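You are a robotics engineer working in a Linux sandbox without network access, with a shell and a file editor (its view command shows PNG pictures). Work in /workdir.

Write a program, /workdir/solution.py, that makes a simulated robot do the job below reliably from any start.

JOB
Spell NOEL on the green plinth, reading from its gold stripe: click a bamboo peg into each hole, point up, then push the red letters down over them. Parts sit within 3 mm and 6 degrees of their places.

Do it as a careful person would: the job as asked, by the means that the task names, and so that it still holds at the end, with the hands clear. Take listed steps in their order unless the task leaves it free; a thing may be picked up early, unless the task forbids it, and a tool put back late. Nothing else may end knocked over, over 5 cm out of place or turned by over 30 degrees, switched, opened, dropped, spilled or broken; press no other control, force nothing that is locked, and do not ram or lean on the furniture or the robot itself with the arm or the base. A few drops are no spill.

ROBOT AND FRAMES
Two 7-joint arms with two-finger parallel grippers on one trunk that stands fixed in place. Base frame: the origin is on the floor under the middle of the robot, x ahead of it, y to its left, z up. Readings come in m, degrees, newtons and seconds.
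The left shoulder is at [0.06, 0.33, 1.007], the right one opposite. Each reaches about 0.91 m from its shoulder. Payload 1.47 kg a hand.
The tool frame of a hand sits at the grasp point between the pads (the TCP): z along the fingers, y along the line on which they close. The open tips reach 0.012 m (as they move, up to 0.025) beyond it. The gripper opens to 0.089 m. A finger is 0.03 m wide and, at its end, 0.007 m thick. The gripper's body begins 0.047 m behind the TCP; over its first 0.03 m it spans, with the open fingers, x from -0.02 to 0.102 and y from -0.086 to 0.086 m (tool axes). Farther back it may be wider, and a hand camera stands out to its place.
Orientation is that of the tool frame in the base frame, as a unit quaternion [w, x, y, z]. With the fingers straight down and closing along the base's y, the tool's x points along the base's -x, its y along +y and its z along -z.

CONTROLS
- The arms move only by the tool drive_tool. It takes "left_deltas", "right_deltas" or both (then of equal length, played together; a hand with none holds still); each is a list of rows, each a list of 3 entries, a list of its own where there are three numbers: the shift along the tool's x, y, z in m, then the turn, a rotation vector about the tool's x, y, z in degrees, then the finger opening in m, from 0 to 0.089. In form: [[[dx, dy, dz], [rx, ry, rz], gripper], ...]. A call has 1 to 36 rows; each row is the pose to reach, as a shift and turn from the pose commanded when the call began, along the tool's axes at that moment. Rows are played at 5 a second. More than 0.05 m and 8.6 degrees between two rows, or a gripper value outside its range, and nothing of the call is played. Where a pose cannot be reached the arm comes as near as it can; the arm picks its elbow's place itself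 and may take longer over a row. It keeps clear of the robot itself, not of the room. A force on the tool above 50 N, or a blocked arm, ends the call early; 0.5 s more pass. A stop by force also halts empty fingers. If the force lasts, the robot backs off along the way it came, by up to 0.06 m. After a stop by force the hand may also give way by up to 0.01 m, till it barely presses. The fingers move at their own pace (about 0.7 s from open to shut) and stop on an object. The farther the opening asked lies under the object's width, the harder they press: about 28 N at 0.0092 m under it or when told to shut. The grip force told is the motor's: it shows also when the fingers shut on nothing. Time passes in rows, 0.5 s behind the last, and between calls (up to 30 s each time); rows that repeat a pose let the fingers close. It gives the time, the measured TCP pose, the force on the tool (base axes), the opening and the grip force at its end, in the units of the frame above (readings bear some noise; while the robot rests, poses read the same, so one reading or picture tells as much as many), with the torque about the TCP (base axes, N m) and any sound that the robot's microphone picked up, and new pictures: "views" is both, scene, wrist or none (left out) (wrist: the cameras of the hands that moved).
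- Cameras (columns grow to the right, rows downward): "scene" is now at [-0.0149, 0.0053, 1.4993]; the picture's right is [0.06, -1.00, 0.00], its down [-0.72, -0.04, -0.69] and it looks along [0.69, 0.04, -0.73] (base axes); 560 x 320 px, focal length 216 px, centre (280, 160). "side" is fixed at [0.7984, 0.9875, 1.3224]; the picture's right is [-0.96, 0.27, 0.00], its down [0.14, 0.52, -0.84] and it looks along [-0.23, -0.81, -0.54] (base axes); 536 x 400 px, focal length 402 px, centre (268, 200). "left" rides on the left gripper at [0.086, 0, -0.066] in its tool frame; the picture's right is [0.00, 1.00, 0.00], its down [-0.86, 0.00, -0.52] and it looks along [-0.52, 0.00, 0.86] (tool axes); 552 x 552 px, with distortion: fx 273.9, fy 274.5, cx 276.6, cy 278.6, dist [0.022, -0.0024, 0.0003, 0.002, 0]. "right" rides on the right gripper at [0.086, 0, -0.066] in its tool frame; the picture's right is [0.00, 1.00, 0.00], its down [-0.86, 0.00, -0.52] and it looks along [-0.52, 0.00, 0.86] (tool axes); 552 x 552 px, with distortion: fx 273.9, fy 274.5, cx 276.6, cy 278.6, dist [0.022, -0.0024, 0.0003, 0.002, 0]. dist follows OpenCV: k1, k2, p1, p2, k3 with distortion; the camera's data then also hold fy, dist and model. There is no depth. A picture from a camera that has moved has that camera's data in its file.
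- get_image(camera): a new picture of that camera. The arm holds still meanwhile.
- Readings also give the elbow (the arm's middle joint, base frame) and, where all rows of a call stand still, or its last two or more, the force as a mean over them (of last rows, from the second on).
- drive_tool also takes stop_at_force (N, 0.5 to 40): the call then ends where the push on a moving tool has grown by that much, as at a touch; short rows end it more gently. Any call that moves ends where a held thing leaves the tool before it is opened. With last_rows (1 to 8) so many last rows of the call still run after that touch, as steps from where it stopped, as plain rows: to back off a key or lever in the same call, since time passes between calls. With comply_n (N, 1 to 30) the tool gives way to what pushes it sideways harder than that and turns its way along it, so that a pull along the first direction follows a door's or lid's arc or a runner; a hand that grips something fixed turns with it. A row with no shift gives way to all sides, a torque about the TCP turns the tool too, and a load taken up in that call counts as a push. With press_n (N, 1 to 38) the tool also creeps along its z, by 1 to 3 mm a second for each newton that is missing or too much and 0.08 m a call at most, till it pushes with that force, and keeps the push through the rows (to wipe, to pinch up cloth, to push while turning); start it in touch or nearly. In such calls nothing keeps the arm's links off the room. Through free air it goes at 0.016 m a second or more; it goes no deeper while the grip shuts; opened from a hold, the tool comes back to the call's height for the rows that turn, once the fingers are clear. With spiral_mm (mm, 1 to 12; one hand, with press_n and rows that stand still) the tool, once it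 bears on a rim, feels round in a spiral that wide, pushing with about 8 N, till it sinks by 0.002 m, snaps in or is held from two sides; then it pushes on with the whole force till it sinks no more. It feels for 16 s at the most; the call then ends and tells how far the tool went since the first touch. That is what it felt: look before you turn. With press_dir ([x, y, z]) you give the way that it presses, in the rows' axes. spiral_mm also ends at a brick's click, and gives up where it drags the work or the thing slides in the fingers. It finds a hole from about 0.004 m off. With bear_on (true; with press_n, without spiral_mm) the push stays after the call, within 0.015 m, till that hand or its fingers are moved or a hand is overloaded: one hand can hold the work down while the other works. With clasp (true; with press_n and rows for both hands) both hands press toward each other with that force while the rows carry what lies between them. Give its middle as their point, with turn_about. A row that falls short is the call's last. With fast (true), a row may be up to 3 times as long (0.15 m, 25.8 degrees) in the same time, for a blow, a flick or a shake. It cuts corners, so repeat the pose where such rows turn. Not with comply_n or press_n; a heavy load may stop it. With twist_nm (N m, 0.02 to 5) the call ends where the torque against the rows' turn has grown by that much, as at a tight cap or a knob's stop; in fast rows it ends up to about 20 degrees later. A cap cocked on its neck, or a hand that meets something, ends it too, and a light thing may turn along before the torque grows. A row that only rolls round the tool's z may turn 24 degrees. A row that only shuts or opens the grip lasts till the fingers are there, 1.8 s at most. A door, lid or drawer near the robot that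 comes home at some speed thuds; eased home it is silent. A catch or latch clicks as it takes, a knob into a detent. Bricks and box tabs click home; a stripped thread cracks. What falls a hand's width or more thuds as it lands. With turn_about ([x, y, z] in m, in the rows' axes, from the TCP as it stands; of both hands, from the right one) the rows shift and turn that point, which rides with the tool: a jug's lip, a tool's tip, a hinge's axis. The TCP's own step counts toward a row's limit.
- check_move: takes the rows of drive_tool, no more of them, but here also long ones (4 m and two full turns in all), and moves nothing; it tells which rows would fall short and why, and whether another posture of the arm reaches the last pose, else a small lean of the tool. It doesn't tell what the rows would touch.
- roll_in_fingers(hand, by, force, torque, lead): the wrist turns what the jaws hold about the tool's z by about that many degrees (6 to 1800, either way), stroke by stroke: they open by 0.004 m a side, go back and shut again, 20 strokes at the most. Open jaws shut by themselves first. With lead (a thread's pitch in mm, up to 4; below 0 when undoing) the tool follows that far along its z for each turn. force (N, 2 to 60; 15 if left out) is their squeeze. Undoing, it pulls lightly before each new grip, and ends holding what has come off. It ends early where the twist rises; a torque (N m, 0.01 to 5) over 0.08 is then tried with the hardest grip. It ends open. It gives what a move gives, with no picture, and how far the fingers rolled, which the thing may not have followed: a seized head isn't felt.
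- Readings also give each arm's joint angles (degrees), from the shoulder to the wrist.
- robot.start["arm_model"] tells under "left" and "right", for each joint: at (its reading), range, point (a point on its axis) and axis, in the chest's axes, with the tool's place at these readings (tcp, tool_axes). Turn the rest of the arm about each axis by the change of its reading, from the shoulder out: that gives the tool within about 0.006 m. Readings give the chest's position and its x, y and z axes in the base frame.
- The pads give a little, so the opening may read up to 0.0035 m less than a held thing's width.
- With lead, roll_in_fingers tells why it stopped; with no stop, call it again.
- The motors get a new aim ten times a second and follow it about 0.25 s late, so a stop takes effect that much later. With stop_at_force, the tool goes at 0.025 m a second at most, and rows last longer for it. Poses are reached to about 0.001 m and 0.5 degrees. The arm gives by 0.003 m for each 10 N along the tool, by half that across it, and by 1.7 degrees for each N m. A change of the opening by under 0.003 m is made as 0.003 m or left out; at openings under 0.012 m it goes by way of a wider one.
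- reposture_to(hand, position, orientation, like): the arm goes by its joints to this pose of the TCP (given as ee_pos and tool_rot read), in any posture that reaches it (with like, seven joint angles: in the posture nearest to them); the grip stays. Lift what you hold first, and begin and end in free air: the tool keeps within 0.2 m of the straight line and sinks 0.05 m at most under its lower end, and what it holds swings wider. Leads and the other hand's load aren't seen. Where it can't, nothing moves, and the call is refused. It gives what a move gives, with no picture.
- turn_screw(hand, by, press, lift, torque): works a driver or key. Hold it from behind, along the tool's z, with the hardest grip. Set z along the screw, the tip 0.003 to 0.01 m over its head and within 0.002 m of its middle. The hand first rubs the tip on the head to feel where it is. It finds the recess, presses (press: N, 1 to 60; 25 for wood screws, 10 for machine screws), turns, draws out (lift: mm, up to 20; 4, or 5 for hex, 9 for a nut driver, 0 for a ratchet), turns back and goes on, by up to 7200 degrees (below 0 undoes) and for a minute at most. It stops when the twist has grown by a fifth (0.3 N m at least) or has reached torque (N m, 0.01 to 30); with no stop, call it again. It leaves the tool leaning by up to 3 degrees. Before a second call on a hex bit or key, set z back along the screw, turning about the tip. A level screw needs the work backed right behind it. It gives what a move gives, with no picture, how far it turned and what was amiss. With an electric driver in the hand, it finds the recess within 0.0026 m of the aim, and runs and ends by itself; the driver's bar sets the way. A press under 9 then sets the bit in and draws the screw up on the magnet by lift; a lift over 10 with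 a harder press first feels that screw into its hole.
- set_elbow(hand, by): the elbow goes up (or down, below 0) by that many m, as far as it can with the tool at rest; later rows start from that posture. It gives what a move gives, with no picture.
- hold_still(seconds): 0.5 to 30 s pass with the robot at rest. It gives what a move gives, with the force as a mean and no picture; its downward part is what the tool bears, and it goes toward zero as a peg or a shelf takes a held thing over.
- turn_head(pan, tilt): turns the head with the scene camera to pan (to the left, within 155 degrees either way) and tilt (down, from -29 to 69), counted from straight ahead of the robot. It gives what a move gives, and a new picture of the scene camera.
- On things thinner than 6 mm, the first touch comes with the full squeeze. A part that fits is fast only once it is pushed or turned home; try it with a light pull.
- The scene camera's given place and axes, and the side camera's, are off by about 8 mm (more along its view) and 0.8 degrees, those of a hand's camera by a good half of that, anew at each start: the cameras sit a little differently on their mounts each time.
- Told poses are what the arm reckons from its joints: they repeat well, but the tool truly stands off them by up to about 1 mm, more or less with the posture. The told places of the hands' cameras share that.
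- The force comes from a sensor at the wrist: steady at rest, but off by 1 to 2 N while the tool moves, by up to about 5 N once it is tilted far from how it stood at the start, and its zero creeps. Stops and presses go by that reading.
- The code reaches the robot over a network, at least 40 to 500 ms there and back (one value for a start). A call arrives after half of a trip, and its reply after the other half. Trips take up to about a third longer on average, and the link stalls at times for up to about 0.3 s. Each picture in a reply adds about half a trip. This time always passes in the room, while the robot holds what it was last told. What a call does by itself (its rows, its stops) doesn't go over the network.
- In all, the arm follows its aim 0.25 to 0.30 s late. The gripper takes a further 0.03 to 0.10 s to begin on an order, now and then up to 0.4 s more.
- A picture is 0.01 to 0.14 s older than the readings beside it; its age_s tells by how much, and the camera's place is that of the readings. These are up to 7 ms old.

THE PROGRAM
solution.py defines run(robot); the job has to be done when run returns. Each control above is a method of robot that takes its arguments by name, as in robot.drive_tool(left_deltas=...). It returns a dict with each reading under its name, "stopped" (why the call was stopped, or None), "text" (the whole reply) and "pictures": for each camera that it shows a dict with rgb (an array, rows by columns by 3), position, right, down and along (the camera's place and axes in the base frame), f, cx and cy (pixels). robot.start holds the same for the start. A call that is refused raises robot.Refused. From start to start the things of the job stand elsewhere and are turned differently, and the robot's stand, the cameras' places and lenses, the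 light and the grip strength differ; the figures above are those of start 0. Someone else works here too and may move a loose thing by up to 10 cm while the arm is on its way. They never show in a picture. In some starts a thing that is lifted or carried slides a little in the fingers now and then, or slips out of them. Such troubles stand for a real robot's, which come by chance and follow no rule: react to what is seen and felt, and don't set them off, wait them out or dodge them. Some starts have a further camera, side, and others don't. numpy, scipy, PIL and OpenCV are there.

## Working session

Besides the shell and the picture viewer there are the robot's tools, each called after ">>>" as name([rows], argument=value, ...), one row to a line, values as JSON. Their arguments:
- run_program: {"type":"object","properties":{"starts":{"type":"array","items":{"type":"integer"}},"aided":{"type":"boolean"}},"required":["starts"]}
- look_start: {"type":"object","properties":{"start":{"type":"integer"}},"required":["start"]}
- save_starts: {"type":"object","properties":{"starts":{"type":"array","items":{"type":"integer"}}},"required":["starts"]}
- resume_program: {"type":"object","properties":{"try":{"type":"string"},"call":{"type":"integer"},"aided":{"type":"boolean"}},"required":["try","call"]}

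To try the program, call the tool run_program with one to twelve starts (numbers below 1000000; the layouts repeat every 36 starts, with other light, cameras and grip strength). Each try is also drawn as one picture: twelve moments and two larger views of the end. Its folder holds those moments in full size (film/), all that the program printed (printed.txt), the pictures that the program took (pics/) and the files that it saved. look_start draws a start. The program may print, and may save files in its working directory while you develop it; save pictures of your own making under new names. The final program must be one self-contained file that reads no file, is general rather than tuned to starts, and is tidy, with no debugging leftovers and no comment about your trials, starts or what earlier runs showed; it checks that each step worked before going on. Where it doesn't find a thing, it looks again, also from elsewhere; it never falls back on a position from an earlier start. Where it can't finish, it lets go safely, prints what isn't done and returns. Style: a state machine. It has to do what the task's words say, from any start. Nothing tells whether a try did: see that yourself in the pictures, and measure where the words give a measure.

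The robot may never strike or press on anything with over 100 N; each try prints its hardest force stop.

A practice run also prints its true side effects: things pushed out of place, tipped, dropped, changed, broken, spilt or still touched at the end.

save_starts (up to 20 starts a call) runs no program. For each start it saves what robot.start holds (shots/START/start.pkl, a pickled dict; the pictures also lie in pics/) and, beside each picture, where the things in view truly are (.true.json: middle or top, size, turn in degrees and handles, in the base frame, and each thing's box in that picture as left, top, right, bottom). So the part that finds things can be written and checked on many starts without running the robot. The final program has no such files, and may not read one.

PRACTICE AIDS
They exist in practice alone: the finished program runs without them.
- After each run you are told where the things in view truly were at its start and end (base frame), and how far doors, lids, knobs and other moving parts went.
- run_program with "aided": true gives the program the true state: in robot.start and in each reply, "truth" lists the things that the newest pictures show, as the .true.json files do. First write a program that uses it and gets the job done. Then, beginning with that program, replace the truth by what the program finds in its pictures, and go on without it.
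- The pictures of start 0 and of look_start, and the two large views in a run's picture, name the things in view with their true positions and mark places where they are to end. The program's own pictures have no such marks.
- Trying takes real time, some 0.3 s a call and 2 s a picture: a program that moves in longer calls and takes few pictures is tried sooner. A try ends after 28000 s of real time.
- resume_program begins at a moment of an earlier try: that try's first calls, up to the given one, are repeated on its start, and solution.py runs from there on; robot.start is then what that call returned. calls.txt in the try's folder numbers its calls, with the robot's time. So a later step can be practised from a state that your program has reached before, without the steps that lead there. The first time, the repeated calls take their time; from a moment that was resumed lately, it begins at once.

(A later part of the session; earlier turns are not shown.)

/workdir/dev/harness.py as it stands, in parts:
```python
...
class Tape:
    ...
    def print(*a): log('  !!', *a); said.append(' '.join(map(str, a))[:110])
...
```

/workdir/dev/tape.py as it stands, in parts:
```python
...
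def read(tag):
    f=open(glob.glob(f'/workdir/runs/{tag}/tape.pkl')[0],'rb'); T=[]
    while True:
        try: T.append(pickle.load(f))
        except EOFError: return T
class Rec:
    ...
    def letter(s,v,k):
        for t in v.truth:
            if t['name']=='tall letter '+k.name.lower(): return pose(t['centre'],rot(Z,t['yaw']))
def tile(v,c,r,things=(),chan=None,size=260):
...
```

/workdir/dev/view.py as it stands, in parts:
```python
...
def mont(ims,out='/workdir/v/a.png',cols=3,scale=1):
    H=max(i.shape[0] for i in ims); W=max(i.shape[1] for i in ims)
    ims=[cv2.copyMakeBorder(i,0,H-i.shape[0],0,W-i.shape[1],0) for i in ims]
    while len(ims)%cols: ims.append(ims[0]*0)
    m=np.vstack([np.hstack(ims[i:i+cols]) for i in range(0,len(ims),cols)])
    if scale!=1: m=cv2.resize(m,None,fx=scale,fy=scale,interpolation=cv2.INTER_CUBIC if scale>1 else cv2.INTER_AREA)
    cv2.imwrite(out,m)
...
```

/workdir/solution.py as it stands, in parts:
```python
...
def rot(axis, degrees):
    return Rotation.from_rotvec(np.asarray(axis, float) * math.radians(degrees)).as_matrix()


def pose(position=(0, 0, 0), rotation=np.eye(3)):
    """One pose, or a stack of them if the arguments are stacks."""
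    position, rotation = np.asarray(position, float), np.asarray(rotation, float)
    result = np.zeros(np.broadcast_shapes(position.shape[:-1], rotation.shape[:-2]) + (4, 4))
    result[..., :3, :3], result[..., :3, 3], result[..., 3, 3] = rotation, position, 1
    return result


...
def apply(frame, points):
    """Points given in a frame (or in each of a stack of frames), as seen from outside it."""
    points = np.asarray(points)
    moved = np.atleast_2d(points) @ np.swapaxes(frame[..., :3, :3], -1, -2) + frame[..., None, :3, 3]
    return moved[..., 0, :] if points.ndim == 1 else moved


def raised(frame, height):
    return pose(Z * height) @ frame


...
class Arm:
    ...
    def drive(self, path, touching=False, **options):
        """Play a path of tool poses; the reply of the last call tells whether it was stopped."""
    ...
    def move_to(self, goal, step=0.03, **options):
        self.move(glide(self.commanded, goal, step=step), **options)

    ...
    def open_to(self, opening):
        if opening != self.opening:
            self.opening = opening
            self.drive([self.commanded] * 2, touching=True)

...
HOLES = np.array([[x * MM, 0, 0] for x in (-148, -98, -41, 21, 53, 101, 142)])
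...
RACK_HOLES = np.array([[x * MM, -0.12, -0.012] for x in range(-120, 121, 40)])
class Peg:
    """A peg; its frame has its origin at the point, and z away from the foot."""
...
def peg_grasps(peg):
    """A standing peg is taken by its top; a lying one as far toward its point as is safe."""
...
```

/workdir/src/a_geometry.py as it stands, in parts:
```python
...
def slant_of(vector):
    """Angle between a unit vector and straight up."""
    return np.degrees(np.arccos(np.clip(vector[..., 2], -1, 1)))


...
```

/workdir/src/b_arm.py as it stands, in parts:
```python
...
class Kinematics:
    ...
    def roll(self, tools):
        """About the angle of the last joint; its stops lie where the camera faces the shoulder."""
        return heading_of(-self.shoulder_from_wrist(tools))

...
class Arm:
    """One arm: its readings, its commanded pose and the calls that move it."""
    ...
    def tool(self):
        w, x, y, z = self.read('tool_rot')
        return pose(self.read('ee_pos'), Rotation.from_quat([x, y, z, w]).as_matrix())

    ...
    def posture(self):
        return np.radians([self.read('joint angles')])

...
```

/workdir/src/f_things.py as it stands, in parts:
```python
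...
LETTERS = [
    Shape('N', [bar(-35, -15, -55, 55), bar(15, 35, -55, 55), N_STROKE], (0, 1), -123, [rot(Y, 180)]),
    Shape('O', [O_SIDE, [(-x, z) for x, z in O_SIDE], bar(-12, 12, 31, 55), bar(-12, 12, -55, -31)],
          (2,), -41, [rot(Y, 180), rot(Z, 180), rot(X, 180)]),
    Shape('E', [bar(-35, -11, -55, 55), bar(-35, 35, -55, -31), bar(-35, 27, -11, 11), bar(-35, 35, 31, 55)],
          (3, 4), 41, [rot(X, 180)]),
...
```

View /workdir/v/a.png

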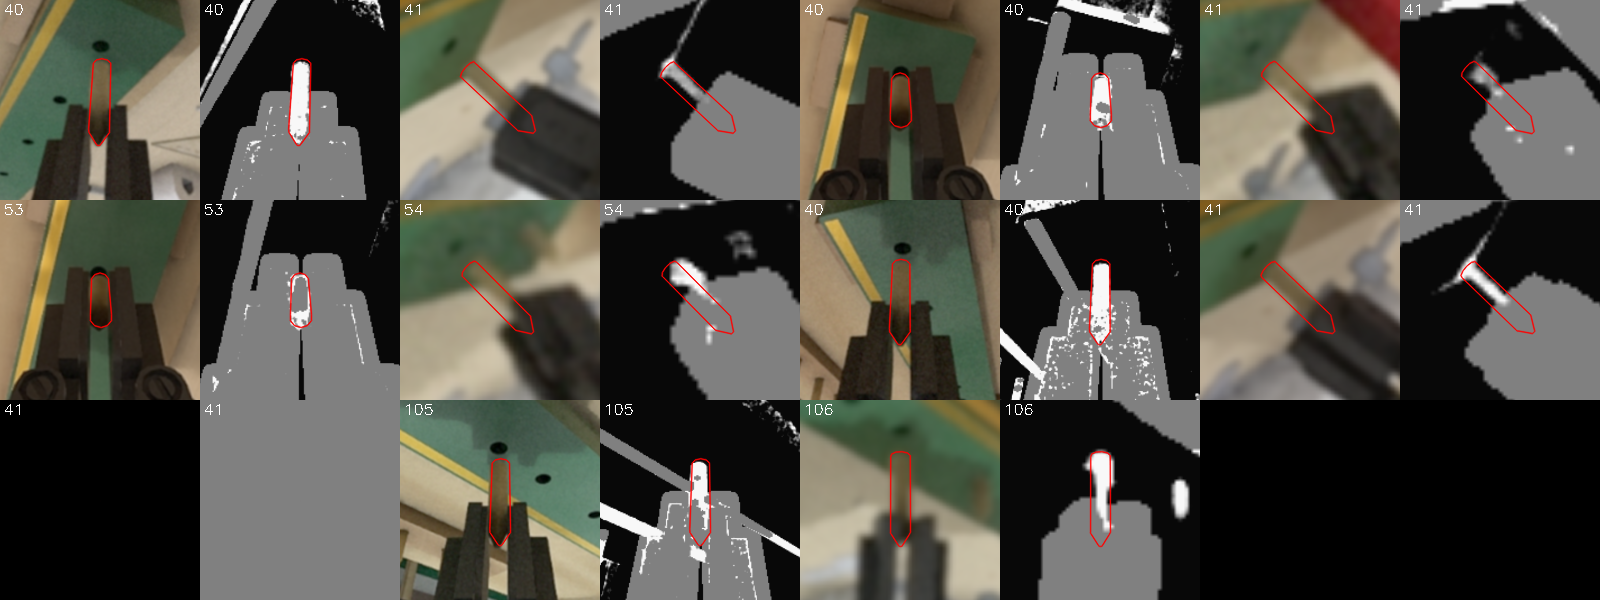

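```bash
cd /workdir/dev; grep -E "first touch" ../runs/014_start7/log.txt | sed 's/.*first touch//' ; python - <<'E'
from tape import *
for tag in('014_start7',):
    T=read(tag); rd=dict(T[0][2]); arms=[Arm(None,rd,h) for h in('left','right')]; D=[]
    for n,(name,a,r) in enumerate(T):
        if name=='check_move' and 'left hand would fall short' in r: print(n,r['left hand would fall short'])
        if isinstance(r,dict) and name!='check_move':
            rd.update(r)
            for x in arms: D.append((x.outward,round(float(x.model.roll(x.tool))),round(np.degrees(x.posture[0,6])),round(float(slant_of(-x.tool[:3,2]))),round(np.degrees(x.posture[0,4])),round(np.degrees(x.posture[0,5]))))
    D=sorted(set(D)); print([d for d in D if d[0]==1][::3]); print([d for d in D if d[0]==-1]); print(rd['arm_model']['left']['range'])
R=Rec('014_start7'); ims=[]
for n in (177,178,189,190,218,219,231,232,300,301):
    for m in (n,):
        if m in R.V:
            v=R.V[m]; k=LETTERS[1] if n<200 else LETTERS[2]; f=R.letter(v,k)
            if f is not None: ims.append(tile(v,f[:3,3],.08,[(k,f,(255,255,0))],None,330))
print(list(R.V)); mont(ims,cols=5)
E
```

```text
': [-0.0026, 0.0013, -0.0211], 'heard': 'snap'}
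': [-0.0016, 0.0001, -0.0227], 'heard': 'snap'}
': [-0.0018, -0.0009, -0.0229], 'heard': 'snap'}
': [-0.0007, 0.0007, -0.0231], 'heard': 'snap'}
': [-0.0012, -0.0002, -0.0224], 'heard': 'snap'}
': [-0.0007, 0.0, -0.0234]}
': [0.0001, -0.0005, -0.0053], 'heard': 'snap'}
': [0.0004, -0.0003, -0.0167], 'heard': 'snap'}
196 row 28, 29, 30, 31, 32, 33, 34, 35, 36 (row 28: joint 7 at its end (1 is at the shoulder); short by 0.001 m and 52.0 degrees; another posture of the arm reaches the last pose)
200 row 28, 29, 30, 31, 32, 33, 34, 35, 36 (row 28: joint 7 at its end (1 is at the shoulder); short by 0.001 m and 53.0 degrees; another posture of the arm reaches the last pose)
204 row 28, 29, 30, 31, 32, 33, 34, 35, 36 (row 28: joint 7 at its end (1 is at the shoulder); short by 0.001 m and 52.0 degrees; another posture of the arm reaches the last pose)
[(1, -177, 131, 54, 75, 35), (1, -88, -90, 2, 3, 51), (1, -88, -90, 2, 3, 56), (1, -84, -43, 39, -57, 35), (1, -81, -78, 0, -5, 58), (1, -81, -77, 0, -5, 54), (1, -73, -72, 1, -2, 66), (1, -72, -70, 0, -4, 67), (1, -70, -63, 11, -12, 68), (1, -70, -62, 12, -13, 65), (1, -68, -60, 11, -12, 62), (1, -67, -57, 15, -15, 66), (1, -66, -63, 0, -6, 59), (1, -66, -63, 0, -5, 71), (1, -37, -41, 0, 5, 40), (1, 35, 33, 15, 2, 64), (1, 57, 54, 15, 7, 65), (1, 58, 51, 15, 10, 56), (1, 58, 55, 15, 6, 67), (1, 61, 53, 0, 15, 68), (1, 75, 69, 15, 11, 59), (1, 95, 85, 15, 16, 47), (1, 96, 81, 15, 21, 41), (1, 100, 146, 62, -65, 89), (1, 102, 94, 0, 13, 60), (1, 105, 110, 15, -10, 65), (1, 105, 110, 15, -10, 69), (1, 114, 91, 38, 24, 85), (1, 115, 95, 38, 20, 83), (1, 116, 120, 15, -7, 72), (1, 121, 97, 28, 32, 51), (1, 130, 132, 15, -5, 77), (1, 131, 118, 15, 18, 37), (1, 133, 124, 11, 13, 41), (1, 133, 126, 9, 11, 42), (1, 134, 140, 15, -8, 57),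 (1, 135, 121, 16, 20, 35), (1, 136, 124, 15, 18, 36), (1, 146, 65, 48, 102, 10), (1, 173, 152, 0, 25, 82)]
[(-1, -171, 118, 53, 79, 42), (-1, -167, 126, 54, 59, 47), (-1, -166, 126, 54, 59, 47), (-1, -165, 150, 38, 20, 53), (-1, -165, 160, 38, 6, 50), (-1, -165, 161, 38, 5, 50), (-1, -159, 109, 48, 64, 9), (-1, -158, 98, 48, 74, 7), (-1, -154, 146, 43, 10, 44), (-1, -153, 112, 48, 54, 12), (-1, -150, 87, 48, 76, 3), (-1, -149, 94, 48, 75, 23), (-1, -148, 87, 48, 81, 20), (-1, -148, 88, 48, 81, 20), (-1, -145, 134, 48, 15, 21), (-1, -136, 132, 43, 5, 61), (-1, -131, 132, 54, -1, -15), (-1, -131, 132, 54, -1, -14), (-1, -124, 108, 28, 28, 58), (-1, -123, 94, 33, 40, 47), (-1, -122, 127, 21, -12, 62), (-1, -120, 126, 49, -8, 31), (-1, -92, 127, 62, -70, 81), (-1, -92, 128, 62, -70, 81), (-1, -91, 125, 60, -61, 68), (-1, -88, 122, 60, -60, 70), (-1, -87, 121, 52, -65, 69), (-1, -84, 116, 52, -63, 71), (-1, -44, 73, 37, -42, 26), (-1, -43, 73, 37, -42, 26), (-1, 144, -143, 0, -1, 71), (-1, 155, 156, 61, 72, 68), (-1, 155, 158, 61, 60, 84), (-1, 156, 156, 61, 72, 68), (-1, 158, -125, 39, -48, 67), (-1, 159, -128, 39, -46, 68), (-1, 159, -127, 39, -46, 68), (-1, 172, 133, 54, 82, 31), (-1, 175, 144, 48, 47, -9), (-1, 175, 146, 48, 47, -2), (-1, 175, 147, 48, 47, -2), (-1, 178, 123, 54, 92, 37)]
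[[-175.0, 175.0], [-116.0, 118.0], [-175.0, 175.0], [-3.0, 181.0], [-175.0, 175.0], [-95.0, 178.0], [-175.0, 175.0]]
[2, 5, 8, 11, 13, 17, 19, 21, 23, 37, 41, 45, 49, 54, 55, 57, 58, 60, 61, 63, 64, 70, 75, 76, 85, 90, 91, 100, 105, 106, 113, 118, 119, 127, 133, 134, 137, 138, 142, 153, 158, 159, 166, 169, 174, 179, 180, 183, 184, 186, 187, 191, 192, 195, 199, 203, 207, 212, 213, 216, 217, 219, 220, 224, 225, 227, 228, 233, 234, 236, 241, 242, 247, 248, 251, 256, 257, 261, 262, 267, 268, 273, 278, 279, 283, 284, 286, 287, 292, 293, 298, 300]
```

View /workdir/v/a.png

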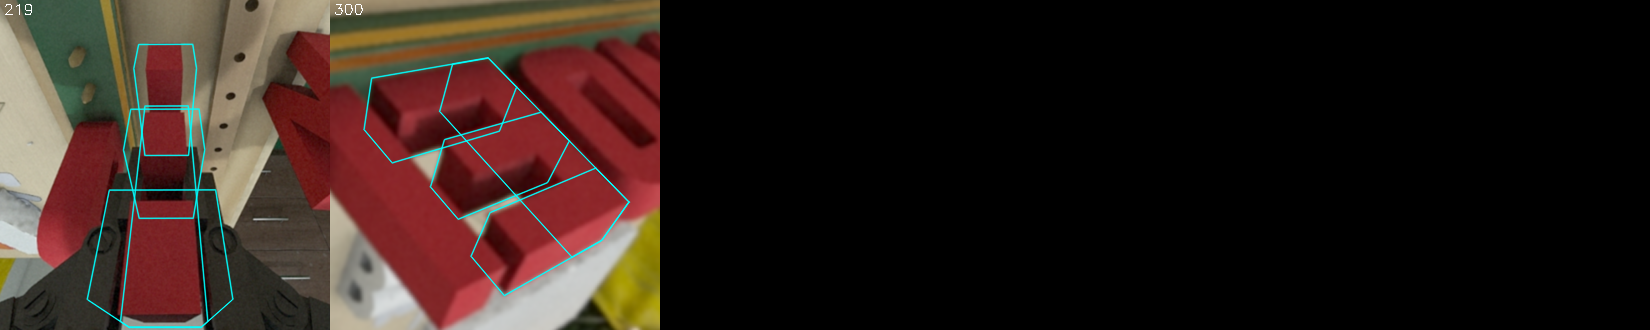

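```bash
cd /workdir; grep -n "" runs/014_start7/calls.txt | sed -n '118,123p' | cut -c1-150; cat > dev/x1.py <<'E'
def run(robot):
    rd=dict(robot.start); L=[]
    arms=[Arm(robot,rd,h) for h in('left','right')]; a=arms[0]; a.opening=0
    P=pose([.645,.18,.776],rot(Z,-90))
    def tr(c):
        r=robot.get_image(camera='left'); t=min((t for t in r['truth'] if t['name']=='bamboo peg'),key=lambda t:np.linalg.norm(np.array(t['centre'])-c)); return t['centre'],t['tilt']
    def push(z0,c):
        down=(-a.commanded[2,:3]).tolist()
        r=a.drive([a.commanded]*16,press_n=9,spiral_mm=4,press_dir=down); L.append(('spiral',round((a.tool[2,3]-z0)*1e3,1),r['stopped'] and r['stopped'][25:70],r['time_s'],tr(c)))
        for i in range(11):
            r=a.drive([raised(a.commanded,-.002)]*2,touching=True); L.append((round((a.tool[2,3]-z0)*1e3,1),a.read('contact_force')[2],r.get('heard'),r['stopped']))
            if a.read('contact_force')[2]>30 or a.tool[2,3]-z0<-.004: break
        L.append(tr(c)); a.drive([a.tool],touching=True)
    z0=a.commanded[2,3]-.030
    a.move_to(raised(a.commanded,-.01),step=.005); push(z0,apply(P,HOLES[4]))
    a.open_to(.024); a.move_to(raised(a.commanded,.05))
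    g=peg_grasps(Peg(np.eye(4)))[0]; T=pose(apply(P,RACK_HOLES[5]+Z*.026),rot(Z,-130))@g.tool; H=pose(apply(P,HOLES[5]+Z*.02),rot(Z,-130))@g.tool
    a.move_to(raised(T,.04)); a.move_to(T); a.open_to(0.); a.move_to(raised(T,.04)); a.move_to(raised(H,.034)); a.move_to(raised(H,.02),step=.005); L.append(('tilt30',a.read('grasp_force'))); push(H[2,3],apply(P,HOLES[5]))
    for l in L: print(l)
E
cat src/*.py dev/x1.py > solution.py
```

```text
118:118 192.1 s get_image
119:119 192.4 s get_image
120:120 194.1 s drive_tool
121:121 198.9 s drive_tool
122:122 200.2 s drive_tool
123:123 201.7 s drive_tool
```

>>> resume_program(try="014_start7", call=119, aided=true)

```text
start 7: the program ran to its end; ended at 234 s after 32 calls; force stops 0; side effects: sign peg5 is still touched; picture: runs/015_start7/film.png
truly, at the start (base frame, m): tall letter n middle [0.47, 0.16, 0.807], turned 82.0 degrees; tall letter o middle [0.682, 0.457, 0.807], turned 72.0 degrees; tall letter e middle [0.665, -0.047, 0.807], turned -166.0 degrees; tall letter l middle [0.53, 0.472, 0.807], turned -19.0 degrees; bamboo peg middle [0.525, 0.3, 0.771], turned -90.0 degrees; bamboo peg middle [0.525, 0.26, 0.771], turned -90.0 degrees; bamboo peg middle [0.525, 0.22, 0.771], turned -90.0 degrees; bamboo peg middle [0.525, 0.18, 0.771], turned -90.0 degrees; bamboo peg middle [0.525, 0.14, 0.771], turned -90.0 degrees; bamboo peg middle [0.525, 0.1, 0.771], turned -90.0 degrees; bamboo peg middle [0.525, 0.06, 0.771], turned -90.0 degrees; sign kit board middle [0.585, 0.18, 0.752], turned -90.0 degrees; sign plinth middle [0.645, 0.18, 0.764], turned -90.0 degrees
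truly, at the end (base frame, m): tall letter n middle [0.47, 0.16, 0.807], turned 82.0 degrees; tall letter o middle [0.682, 0.457, 0.807], turned 72.0 degrees; tall letter e middle [0.665, -0.047, 0.807], turned -166.0 degrees; tall letter l middle [0.53, 0.472, 0.807], turned -19.0 degrees; bamboo peg middle [0.645, 0.327, 0.777], turned -90.0 degrees; bamboo peg middle [0.645, 0.277, 0.776], turned -89.0 degrees; bamboo peg middle [0.645, 0.22, 0.776], turned -82.0 degrees; bamboo peg middle [0.645, 0.158, 0.776], turned -91.0 degrees; bamboo peg middle [0.646, 0.126, 0.777], turned -43.0 degrees; bamboo peg middle [0.646, 0.079, 0.776], turned -89.0 degrees; bamboo peg middle [0.525, 0.06, 0.771], turned -90.0 degrees; sign plinth middle [0.645, 0.179, 0.764], turned -90.0 degrees; sign kit board middle [0.585, 0.18, 0.752], turned -90.0 degrees; ballpoint pen middle [0.823, 0.087, 0.744], turned -180.0 degrees; full stop template middle [0.833, 0.038, 0.74], turned -90.0 degrees; foam letter b middle [0.834, 0.156, 0.761], turned 171.0 degrees
('spiral', np.float64(5.3), 'and): it sank and bears again, or is held fro', 198.5, ([0.644, 0.126, 0.783], 2))
(np.float64(5.3), 4.0, None, None)
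(np.float64(5.3), 7.1, None, None)
(np.float64(5.2), 9.6, None, None)
(np.float64(4.2), 11.4, None, None)
(np.float64(3.8), 14.0, None, None)
(np.float64(1.6), 13.5, None, None)
(np.float64(0.1), 13.4, None, None)
(np.float64(-5.2), 8.3, 'snap', None)
([0.645, 0.126, 0.777], 1)
('tilt30', 28.0)
('spiral', np.float64(4.6), 'and): it sank and bears again, or is held fro', 224.3, ([0.645, 0.079, 0.781], 1))
(np.float64(4.8), 4.4, None, None)
(np.float64(4.8), 7.4, None, None)
(np.float64(4.6), 10.1, None, None)
(np.float64(4.2), 10.8, None, None)
(np.float64(3.8), 13.5, None, None)
(np.float64(2.2), 13.8, None, None)
(np.float64(-4.5), 8.0, 'snap', None)
([0.646, 0.079, 0.776], 1)
```

```bash
cd /workdir && ls && wc -l src/*.py && cat build.sh && cat src/a_geometry.py src/b_arm.py
```

```text
__pycache__
backup
build.sh
dev
dump.py
mont.py
pics
runs
shots
solution.py
src
start0
v
   171 src/a_geometry.py
   200 src/b_arm.py
   142 src/c_view.py
   106 src/d_plinth.py
   128 src/e_solids.py
   237 src/f_things.py
   138 src/g_room.py
   255 src/h_plans.py
   222 src/i_scene.py
   492 src/j_job.py
  2091 total
#!/bin/bash
# usage: build.sh [dev]
cd /workdir; cat src/*.py > solution.py; [ "$1" = dev ] && cat dev/harness.py $2 >> solution.py
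mkdir -p backup; cp solution.py backup/$(date +%d_%H%M%S).py; python -m py_compile solution.py && wc -l solution.py
"""Spell NOEL on the green plinth: click the pegs into its holes, then push the letters over them.

Lengths are in metres, angles in degrees, and poses are 4 x 4 matrices in the base frame.
The frames of the plinth and of a letter have x to the reader's right, y away from the
reader and z up.  The job itself is the state machine `Job` at the end of the file.
"""
import collections
import enum
import functools
import itertools
import math
from dataclasses import dataclass, replace

import cv2
import numpy as np
from scipy import ndimage
from scipy.optimize import least_squares
from scipy.spatial.transform import Rotation

MM = 0.001
X, Y, Z = np.eye(3)
DOWN = np.diag([-1.0, 1.0, -1.0])      # fingers down, hand camera on the robot's side


class Trouble(Exception):
    """A step did not work out; the job looks again and goes on."""


# ---------------------------------------------------------------------------- geometry

def rot(axis, degrees):
    return Rotation.from_rotvec(np.asarray(axis, float) * math.radians(degrees)).as_matrix()


def pose(position=(0, 0, 0), rotation=np.eye(3)):
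    """One pose, or a stack of them if the arguments are stacks."""
    position, rotation = np.asarray(position, float), np.asarray(rotation, float)
    result = np.zeros(np.broadcast_shapes(position.shape[:-1], rotation.shape[:-2]) + (4, 4))
    result[..., :3, :3], result[..., :3, 3], result[..., 3, 3] = rotation, position, 1
    return result


def inverse(frame):
    return np.linalg.inv(frame)


def apply(frame, points):
    """Points given in a frame (or in each of a stack of frames), as seen from outside it."""
    points = np.asarray(points)
    moved = np.atleast_2d(points) @ np.swapaxes(frame[..., :3, :3], -1, -2) + frame[..., None, :3, 3]
    return moved[..., 0, :] if points.ndim == 1 else moved


def raised(frame, height):
    return pose(Z * height) @ frame


def nudge(six):
    """The pose of a shift and a rotation vector in radians."""
    return pose(six[:3], Rotation.from_rotvec(six[3:]).as_matrix())


def turn_of(frame):
    return Rotation.from_matrix(frame[..., :3, :3]).as_rotvec(degrees=True)


def apart(first, second):
    """Distance and angle between two poses."""
    step = inverse(first) @ second
    return np.linalg.norm(step[..., :3, 3], axis=-1), np.linalg.norm(turn_of(step), axis=-1)


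def unit(vector):
    return vector / (np.linalg.norm(vector, axis=-1, keepdims=True) + 1e-12)


def heading_of(vector):
    return np.degrees(np.arctan2(vector[..., 1], vector[..., 0]))


def slant_of(vector):
    """Angle between a unit vector and straight up."""
    return np.degrees(np.arccos(np.clip(vector[..., 2], -1, 1)))


def wrapped(degrees):
    return (degrees + 180) % 360 - 180


def pointing(heading, tilt):
    """Tool orientation with the fingers tilted from straight down toward a heading."""
    return rot(Z, heading) @ rot(Y, -tilt) @ DOWN


def swing_and_twist(frame):
    """A tool orientation as a twist about the vertical, followed by a swing away from it."""
    fingers = frame[:3, 2]
    swing = unit(np.cross(-Z, fingers)) * math.radians(slant_of(-fingers))
    rest = Rotation.from_rotvec(-swing).as_matrix() @ frame[:3, :3] @ DOWN
    return swing, heading_of(rest[:, 0])


def glide(start, end, long_way=False, step=0.03):
    """Tool poses along a straight line, without the start, close enough to be played as rows."""
    (swing0, twist0), (swing1, twist1) = swing_and_twist(start), swing_and_twist(end)
    twist = wrapped(twist1 - twist0)
    if long_way:
        twist -= math.copysign(360, twist)
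    shift = end[:3, 3] - start[:3, 3]
    angle = math.hypot(twist, math.degrees(np.linalg.norm(swing1 - swing0)))
    count = max(1, math.ceil(np.linalg.norm(shift) / step), math.ceil(angle / 7))
    part = np.arange(1, count + 1)[:, None] / count
    turns = (Rotation.from_rotvec(swing0 + part * (swing1 - swing0))
             * Rotation.from_rotvec(Z * np.radians(twist0 + part * twist)))
    return pose(start[:3, 3] + part * shift, turns.as_matrix() @ DOWN)


def backed(tool, distance):
    """A tool pose drawn back along its fingers."""
    return tool @ pose(-Z * distance)


def block(xs, ys, zs):
    """The corners of a box with limits in millimetres, as a 2 x 2 x 2 x 3 array."""
    return np.array(list(itertools.product(xs, ys, zs)), float).reshape(2, 2, 2, 3) * MM


def skin(corners, spacing):
    """Points all over the faces of a block."""
    lengths = [np.linalg.norm(np.diff(corners, axis=k), axis=-1).max() for k in range(3)]
    parts = [np.linspace(0, 1, math.ceil(length / spacing) + 1) for length in lengths]
    points = np.einsum('ai,bj,ck,ijkd->abcd', *[np.c_[1 - p, p] for p in parts], corners)
    outer = np.ones(points.shape[:3], bool)
    outer[1:-1, 1:-1, 1:-1] = False
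    return points[outer]


# ---------------------------------------------------------------------------- the hand

WIDE_OPEN = 0.089
CAMERA_PLACE = np.array([0.086, 0.0, -0.066])
CAMERA_AIM = 17                        # from the fingers' direction to the free part of the picture
HAND_BODY = [block((-22, 32), (-55, 55), (-110, -48)), block((-38, 38), (-55, 55), (-165, -110)),
             block((-57, -22), (-19, 19), (-122, -82)), block((72, 114), (-16, 16), (-102, -60)),
             block((32, 80), (-14, 14), (-128, -88)), block((-42, 42), (-42, 42), (-290, -165))]


def finger_reach(opening):
    """How far the finger tips lie beyond the TCP."""
    return np.interp(opening / MM, [0, 8, 20, 40, 70, 89], [24.2, 24.9, 25.1, 24.1, 18.6, 11.8]) * MM


def finger_blocks(opening):
    inner, tip = opening / MM / 2, finger_reach(opening) / MM
    bend_y = np.interp(opening / MM, [8, 30, 70, 89], [57, 67, 82, 88])
    bend_z = np.interp(opening / MM, [8, 30, 70, 89], [-44, -50, -65, -75])
    link = block((-7, 7), (inner, bend_y), (bend_z - 14, bend_z + 6))
    link[:, 0, 1, 1:] = np.array([inner + 18, tip - 44]) * MM
    link[:, 0, 0, 1] = 0.02
    finger = [block((-15, 15), (inner, inner + 7), (tip - 42, tip)),
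              block((-8, 8), (inner + 7, inner + 14), (tip - 44, tip - 11)),
              block((-13, 13), (inner, inner + 18), (tip - 56, tip - 43)), link]
    return finger + [part * [1, -1, 1] for part in finger]


@functools.lru_cache(None)
def hand_points(opening):
    return np.vstack([skin(part, 0.007) for part in finger_blocks(opening)]
                     + [skin(part, 0.014) for part in HAND_BODY])


# ---------------------------------------------------------------------------- the arms

class Kinematics:
    """The arm model, for many postures (rows of seven angles in radians) at once."""

    ARM_LENGTH, WRIST_OFFSET, HAND_LENGTH = 0.649, 0.076, 0.247

    def __init__(self, model, chest):
        self.at = np.radians(model['at'])
        self.limits = np.radians(np.array(model['range']) + [7, -7]).T
        self.points = np.array(model['point']) + chest
        self.axes = unit(np.array(model['axis']))
        self.tool = pose(np.array(model['tcp']) + chest,
                         Rotation.from_matrix(np.array(model['tool_axes']).T).as_matrix())
        self.cross = np.array([np.cross(np.eye(3), axis) for axis in self.axes])
        self.shoulder = self.points[0]

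    def forward(self, postures):
        """The tool's pose, and a point on each joint's axis with that axis."""
        angles = (postures - self.at)[..., None, None]
        turns = np.eye(3) + np.sin(angles) * self.cross + (1 - np.cos(angles)) * (self.cross @ self.cross)
        rotation, shift, points, axes = np.tile(np.eye(3), (len(postures), 1, 1)), 0, [], []
        for joint in range(7):
            points.append(rotation @ self.points[joint] + shift)
            axes.append(rotation @ self.axes[joint])
            rotation = rotation @ turns[:, joint]
            shift = points[-1] - rotation @ self.points[joint]
        return pose(shift, rotation) @ self.tool, np.stack(points, 1), np.stack(axes, 1)

    def solve(self, goal, postures, rounds):
        """Postures moved toward the goal, and how far each of them stays off it."""
        for round_ in range(rounds + 1):
            tool, points, axes = self.forward(postures)
            error = np.hstack([goal[:3, 3] - tool[:, :3, 3],
                               0.3 * np.radians(turn_of(goal @ inverse(tool)))])
            miss = np.linalg.norm(error, axis=1)
            if round_ == rounds or miss.max() < 0.3 * MM:
                return postures, miss
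            slope = np.concatenate([np.cross(axes, tool[:, None, :3, 3] - points), 0.3 * axes], 2)
            normal = np.swapaxes(slope, 1, 2) @ slope + 2e-4 * np.eye(6)
            step = (slope @ np.linalg.solve(normal, error[..., None]))[..., 0]
            step *= np.minimum(1, 0.4 / (np.abs(step).max(1, keepdims=True) + 1e-9))
            postures = np.clip(postures + step, *self.limits)

    def strain(self, postures):
        """How far postures are from an easy one with the elbow up."""
        elbow_drop = 0.3 + self.shoulder[2] - self.forward(postures)[1][:, 3, 2]
        return (4 * elbow_drop + 20 * np.maximum(0, elbow_drop - 0.22) + 0.15 * (postures[:, [0, 2, 4]] ** 2).sum(1)
                + 2 * np.maximum(0, 0.3 - postures[:, 5]) + 2 * np.maximum(0, np.abs(postures[:, 6]) - 2.7))

    def postures_for(self, goal):
        """Up to six postures with the elbow up that reach the goal, the easiest first."""
        facing = math.radians(heading_of(goal[:3, 3] - self.shoulder)) * self.axes[0, 2]
        seeds = [[facing + 0.6 * lean, 0.5, -lean, 1.4, wrist, 1.1, roll]
                 for lean in (-0.7, 0, 0.7) for wrist in (-1, 0, 1) for roll in (-2.3, 0, 2.3)]
        postures, miss = self.solve(goal, np.array(seeds), 25)
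        strain, kept = self.strain(postures), []
        for index in np.argsort(strain):
            if miss[index] < MM and strain[index] < 3 and len(kept) < 6 \
                    and all(np.abs(postures[index] - other).max() > 0.3 for other in kept):
                kept.append(postures[index])
        return np.reshape(kept, (-1, 7))

    def follow(self, postures, path):
        """The postures along a path, from each of those that can follow it without a jump."""
        trails = np.array(postures)[:, None]
        for goal in path:
            if len(trails):
                moved, miss = self.solve(goal, trails[:, -1], 5)
                good = (miss < 2 * MM) & (np.abs(moved - trails[:, -1]).max(1) < 0.6)
                trails = np.concatenate([trails, moved[:, None]], 1)[good]
        return trails

    def links(self, posture):
        """Shoulder, elbow, wrist, the back of the hand and the TCP."""
        tool, joints, _ = self.forward(posture.reshape(1, 7))
        return np.vstack([joints[0, [0, 3, 4]], apply(tool[0], [[0, 0, -self.HAND_LENGTH], [0, 0, 0]])])

    def shoulder_from_wrist(self, tools):
        """Where the shoulder lies from the back of the hand, along the tool's axes."""
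        return np.einsum('...i,...ij->...j', self.shoulder - tools[..., :3, 3], tools[..., :3, :3]) \
            + Z * self.HAND_LENGTH

    def spare_reach(self, tools):
        """By how much the arm could be shorter and still reach these poses."""
        x, y, z = np.moveaxis(self.shoulder_from_wrist(tools), -1, 0)
        return self.ARM_LENGTH - np.hypot(z, np.hypot(x, y) - self.WRIST_OFFSET)

    def roll(self, tools):
        """About the angle of the last joint; its stops lie where the camera faces the shoulder."""
        return heading_of(-self.shoulder_from_wrist(tools))

    def effort(self, tools):
        """A rough cost of holding these poses; infinite for those out of reach."""
        spare, tilt = self.spare_reach(tools), slant_of(-tools[..., :3, 2])
        bend = slant_of(-unit(self.shoulder_from_wrist(tools)))
        cost = ((tilt / 60) ** 2 + 1.5 * np.clip(1 - spare / 0.04, 0, 1) ** 2
                + np.clip((np.abs(self.roll(tools)) - 150) / 20, 0, 2) + np.clip((50 - bend) / 20, 0, 2))
        return np.where((spare > 0.004) & (tilt < 77), cost, np.inf)

    def within_reach(self, tool, spare=0.02):
        """The pose, drawn level toward the shoulder as far as is needed to reach it."""
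        inward = unit((self.shoulder - tool[:3, 3]) * [1, 1, 0])
        tools = pose(np.arange(0, 0.3, 0.005)[:, None] * inward) @ tool
        return tools[np.argmax(self.spare_reach(tools) >= spare)]


class Arm:
    """One arm: its readings, its commanded pose and the calls that move it."""

    def __init__(self, robot, readings, side):
        self.robot, self.readings, self.side = robot, readings, side
        self.outward = 1 if side == 'left' else -1
        self.model = Kinematics(readings['arm_model'][side], np.array(readings['chest position']))
        self.commanded, self.opening = self.tool, WIDE_OPEN
        self.mount_error = np.eye(4)
        self.board_yellow = 0.32

    def read(self, name):
        return self.readings[f'{self.side}_{name}']

    @property
    def tool(self):
        w, x, y, z = self.read('tool_rot')
        return pose(self.read('ee_pos'), Rotation.from_quat([x, y, z, w]).as_matrix())

    @property
    def posture(self):
        return np.radians([self.read('joint angles')])

    @property
    def width(self):
        return self.read('grip_width')

    @property
    def links(self):
        return self.model.links(self.posture)

    def rows(self, path):
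        steps = inverse(self.commanded) @ path
        return [[shift.tolist(), turn.tolist(), float(self.opening)]
                for shift, turn in zip(steps[:, :3, 3], turn_of(steps))]

    def drive(self, path, touching=False, **options):
        """Play a path of tool poses; the reply of the last call tells whether it was stopped."""
        for first in range(0, len(path), 36):
            part = np.asarray(path[first:first + 36])
            reply = self.robot.drive_tool(**{f'{self.side}_deltas': self.rows(part)}, **options)
            self.readings.update(reply)
            self.commanded = part[-1]
            if reply['stopped'] or 'press_n' in options:
                self.commanded = self.tool
                return reply
        distance, angle = apart(self.commanded, self.tool)
        if not touching and (distance > 2 * MM or angle > 1.5):
            self.readings.update(self.robot.hold_still(seconds=0.5))
            distance, angle = apart(self.commanded, self.tool)
            if distance > 2 * MM or angle > 1.5:
                self.commanded = self.tool
        return reply

    def move(self, path, **options):
        """Play a path through free air, and make sure that the tool has come to its end."""
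        reply = self.drive([*path, path[-1]], **options)
        if not reply['stopped'] and not self.is_at(path[-1], 1.5 * MM):
            reply = self.drive(glide(self.commanded, path[-1]))
        if reply['stopped'] or not self.is_at(path[-1], 6 * MM):
            raise Trouble(f"the {self.side} hand did not get there ({reply['stopped'] or 'out of reach'})")

    def can_follow(self, path):
        """Ask the robot whether the hand would get along a path."""
        picked = np.unique(np.linspace(0, len(path) - 1, 36).round().astype(int))
        reply = self.robot.check_move(**{f'{self.side}_deltas': self.rows(np.asarray(path)[picked])})
        return f'{self.side} hand would fall short' not in reply

    def move_to(self, goal, step=0.03, **options):
        self.move(glide(self.commanded, goal, step=step), **options)

    def is_at(self, goal, tolerance):
        distance, angle = apart(goal, self.tool)
        return distance < tolerance and angle < tolerance / MM

    def open_to(self, opening):
        if opening != self.opening:
            self.opening = opening
            self.drive([self.commanded] * 2, touching=True)

    def reposture(self, goal, posture):
        """Go by the joints; False if the robot finds no way."""
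        x, y, z, w = Rotation.from_matrix(goal[:3, :3]).as_quat()
        try:
            reply = self.robot.reposture_to(hand=self.side, position=goal[:3, 3].tolist(),
                                            orientation=[w, x, y, z], like=np.degrees(posture).tolist())
        except self.robot.Refused:
            return False
        self.readings.update(reply)
        self.commanded = goal if self.is_at(goal, 2 * MM) and not reply['stopped'] else self.tool
        return self.is_at(goal, 0.01)
```

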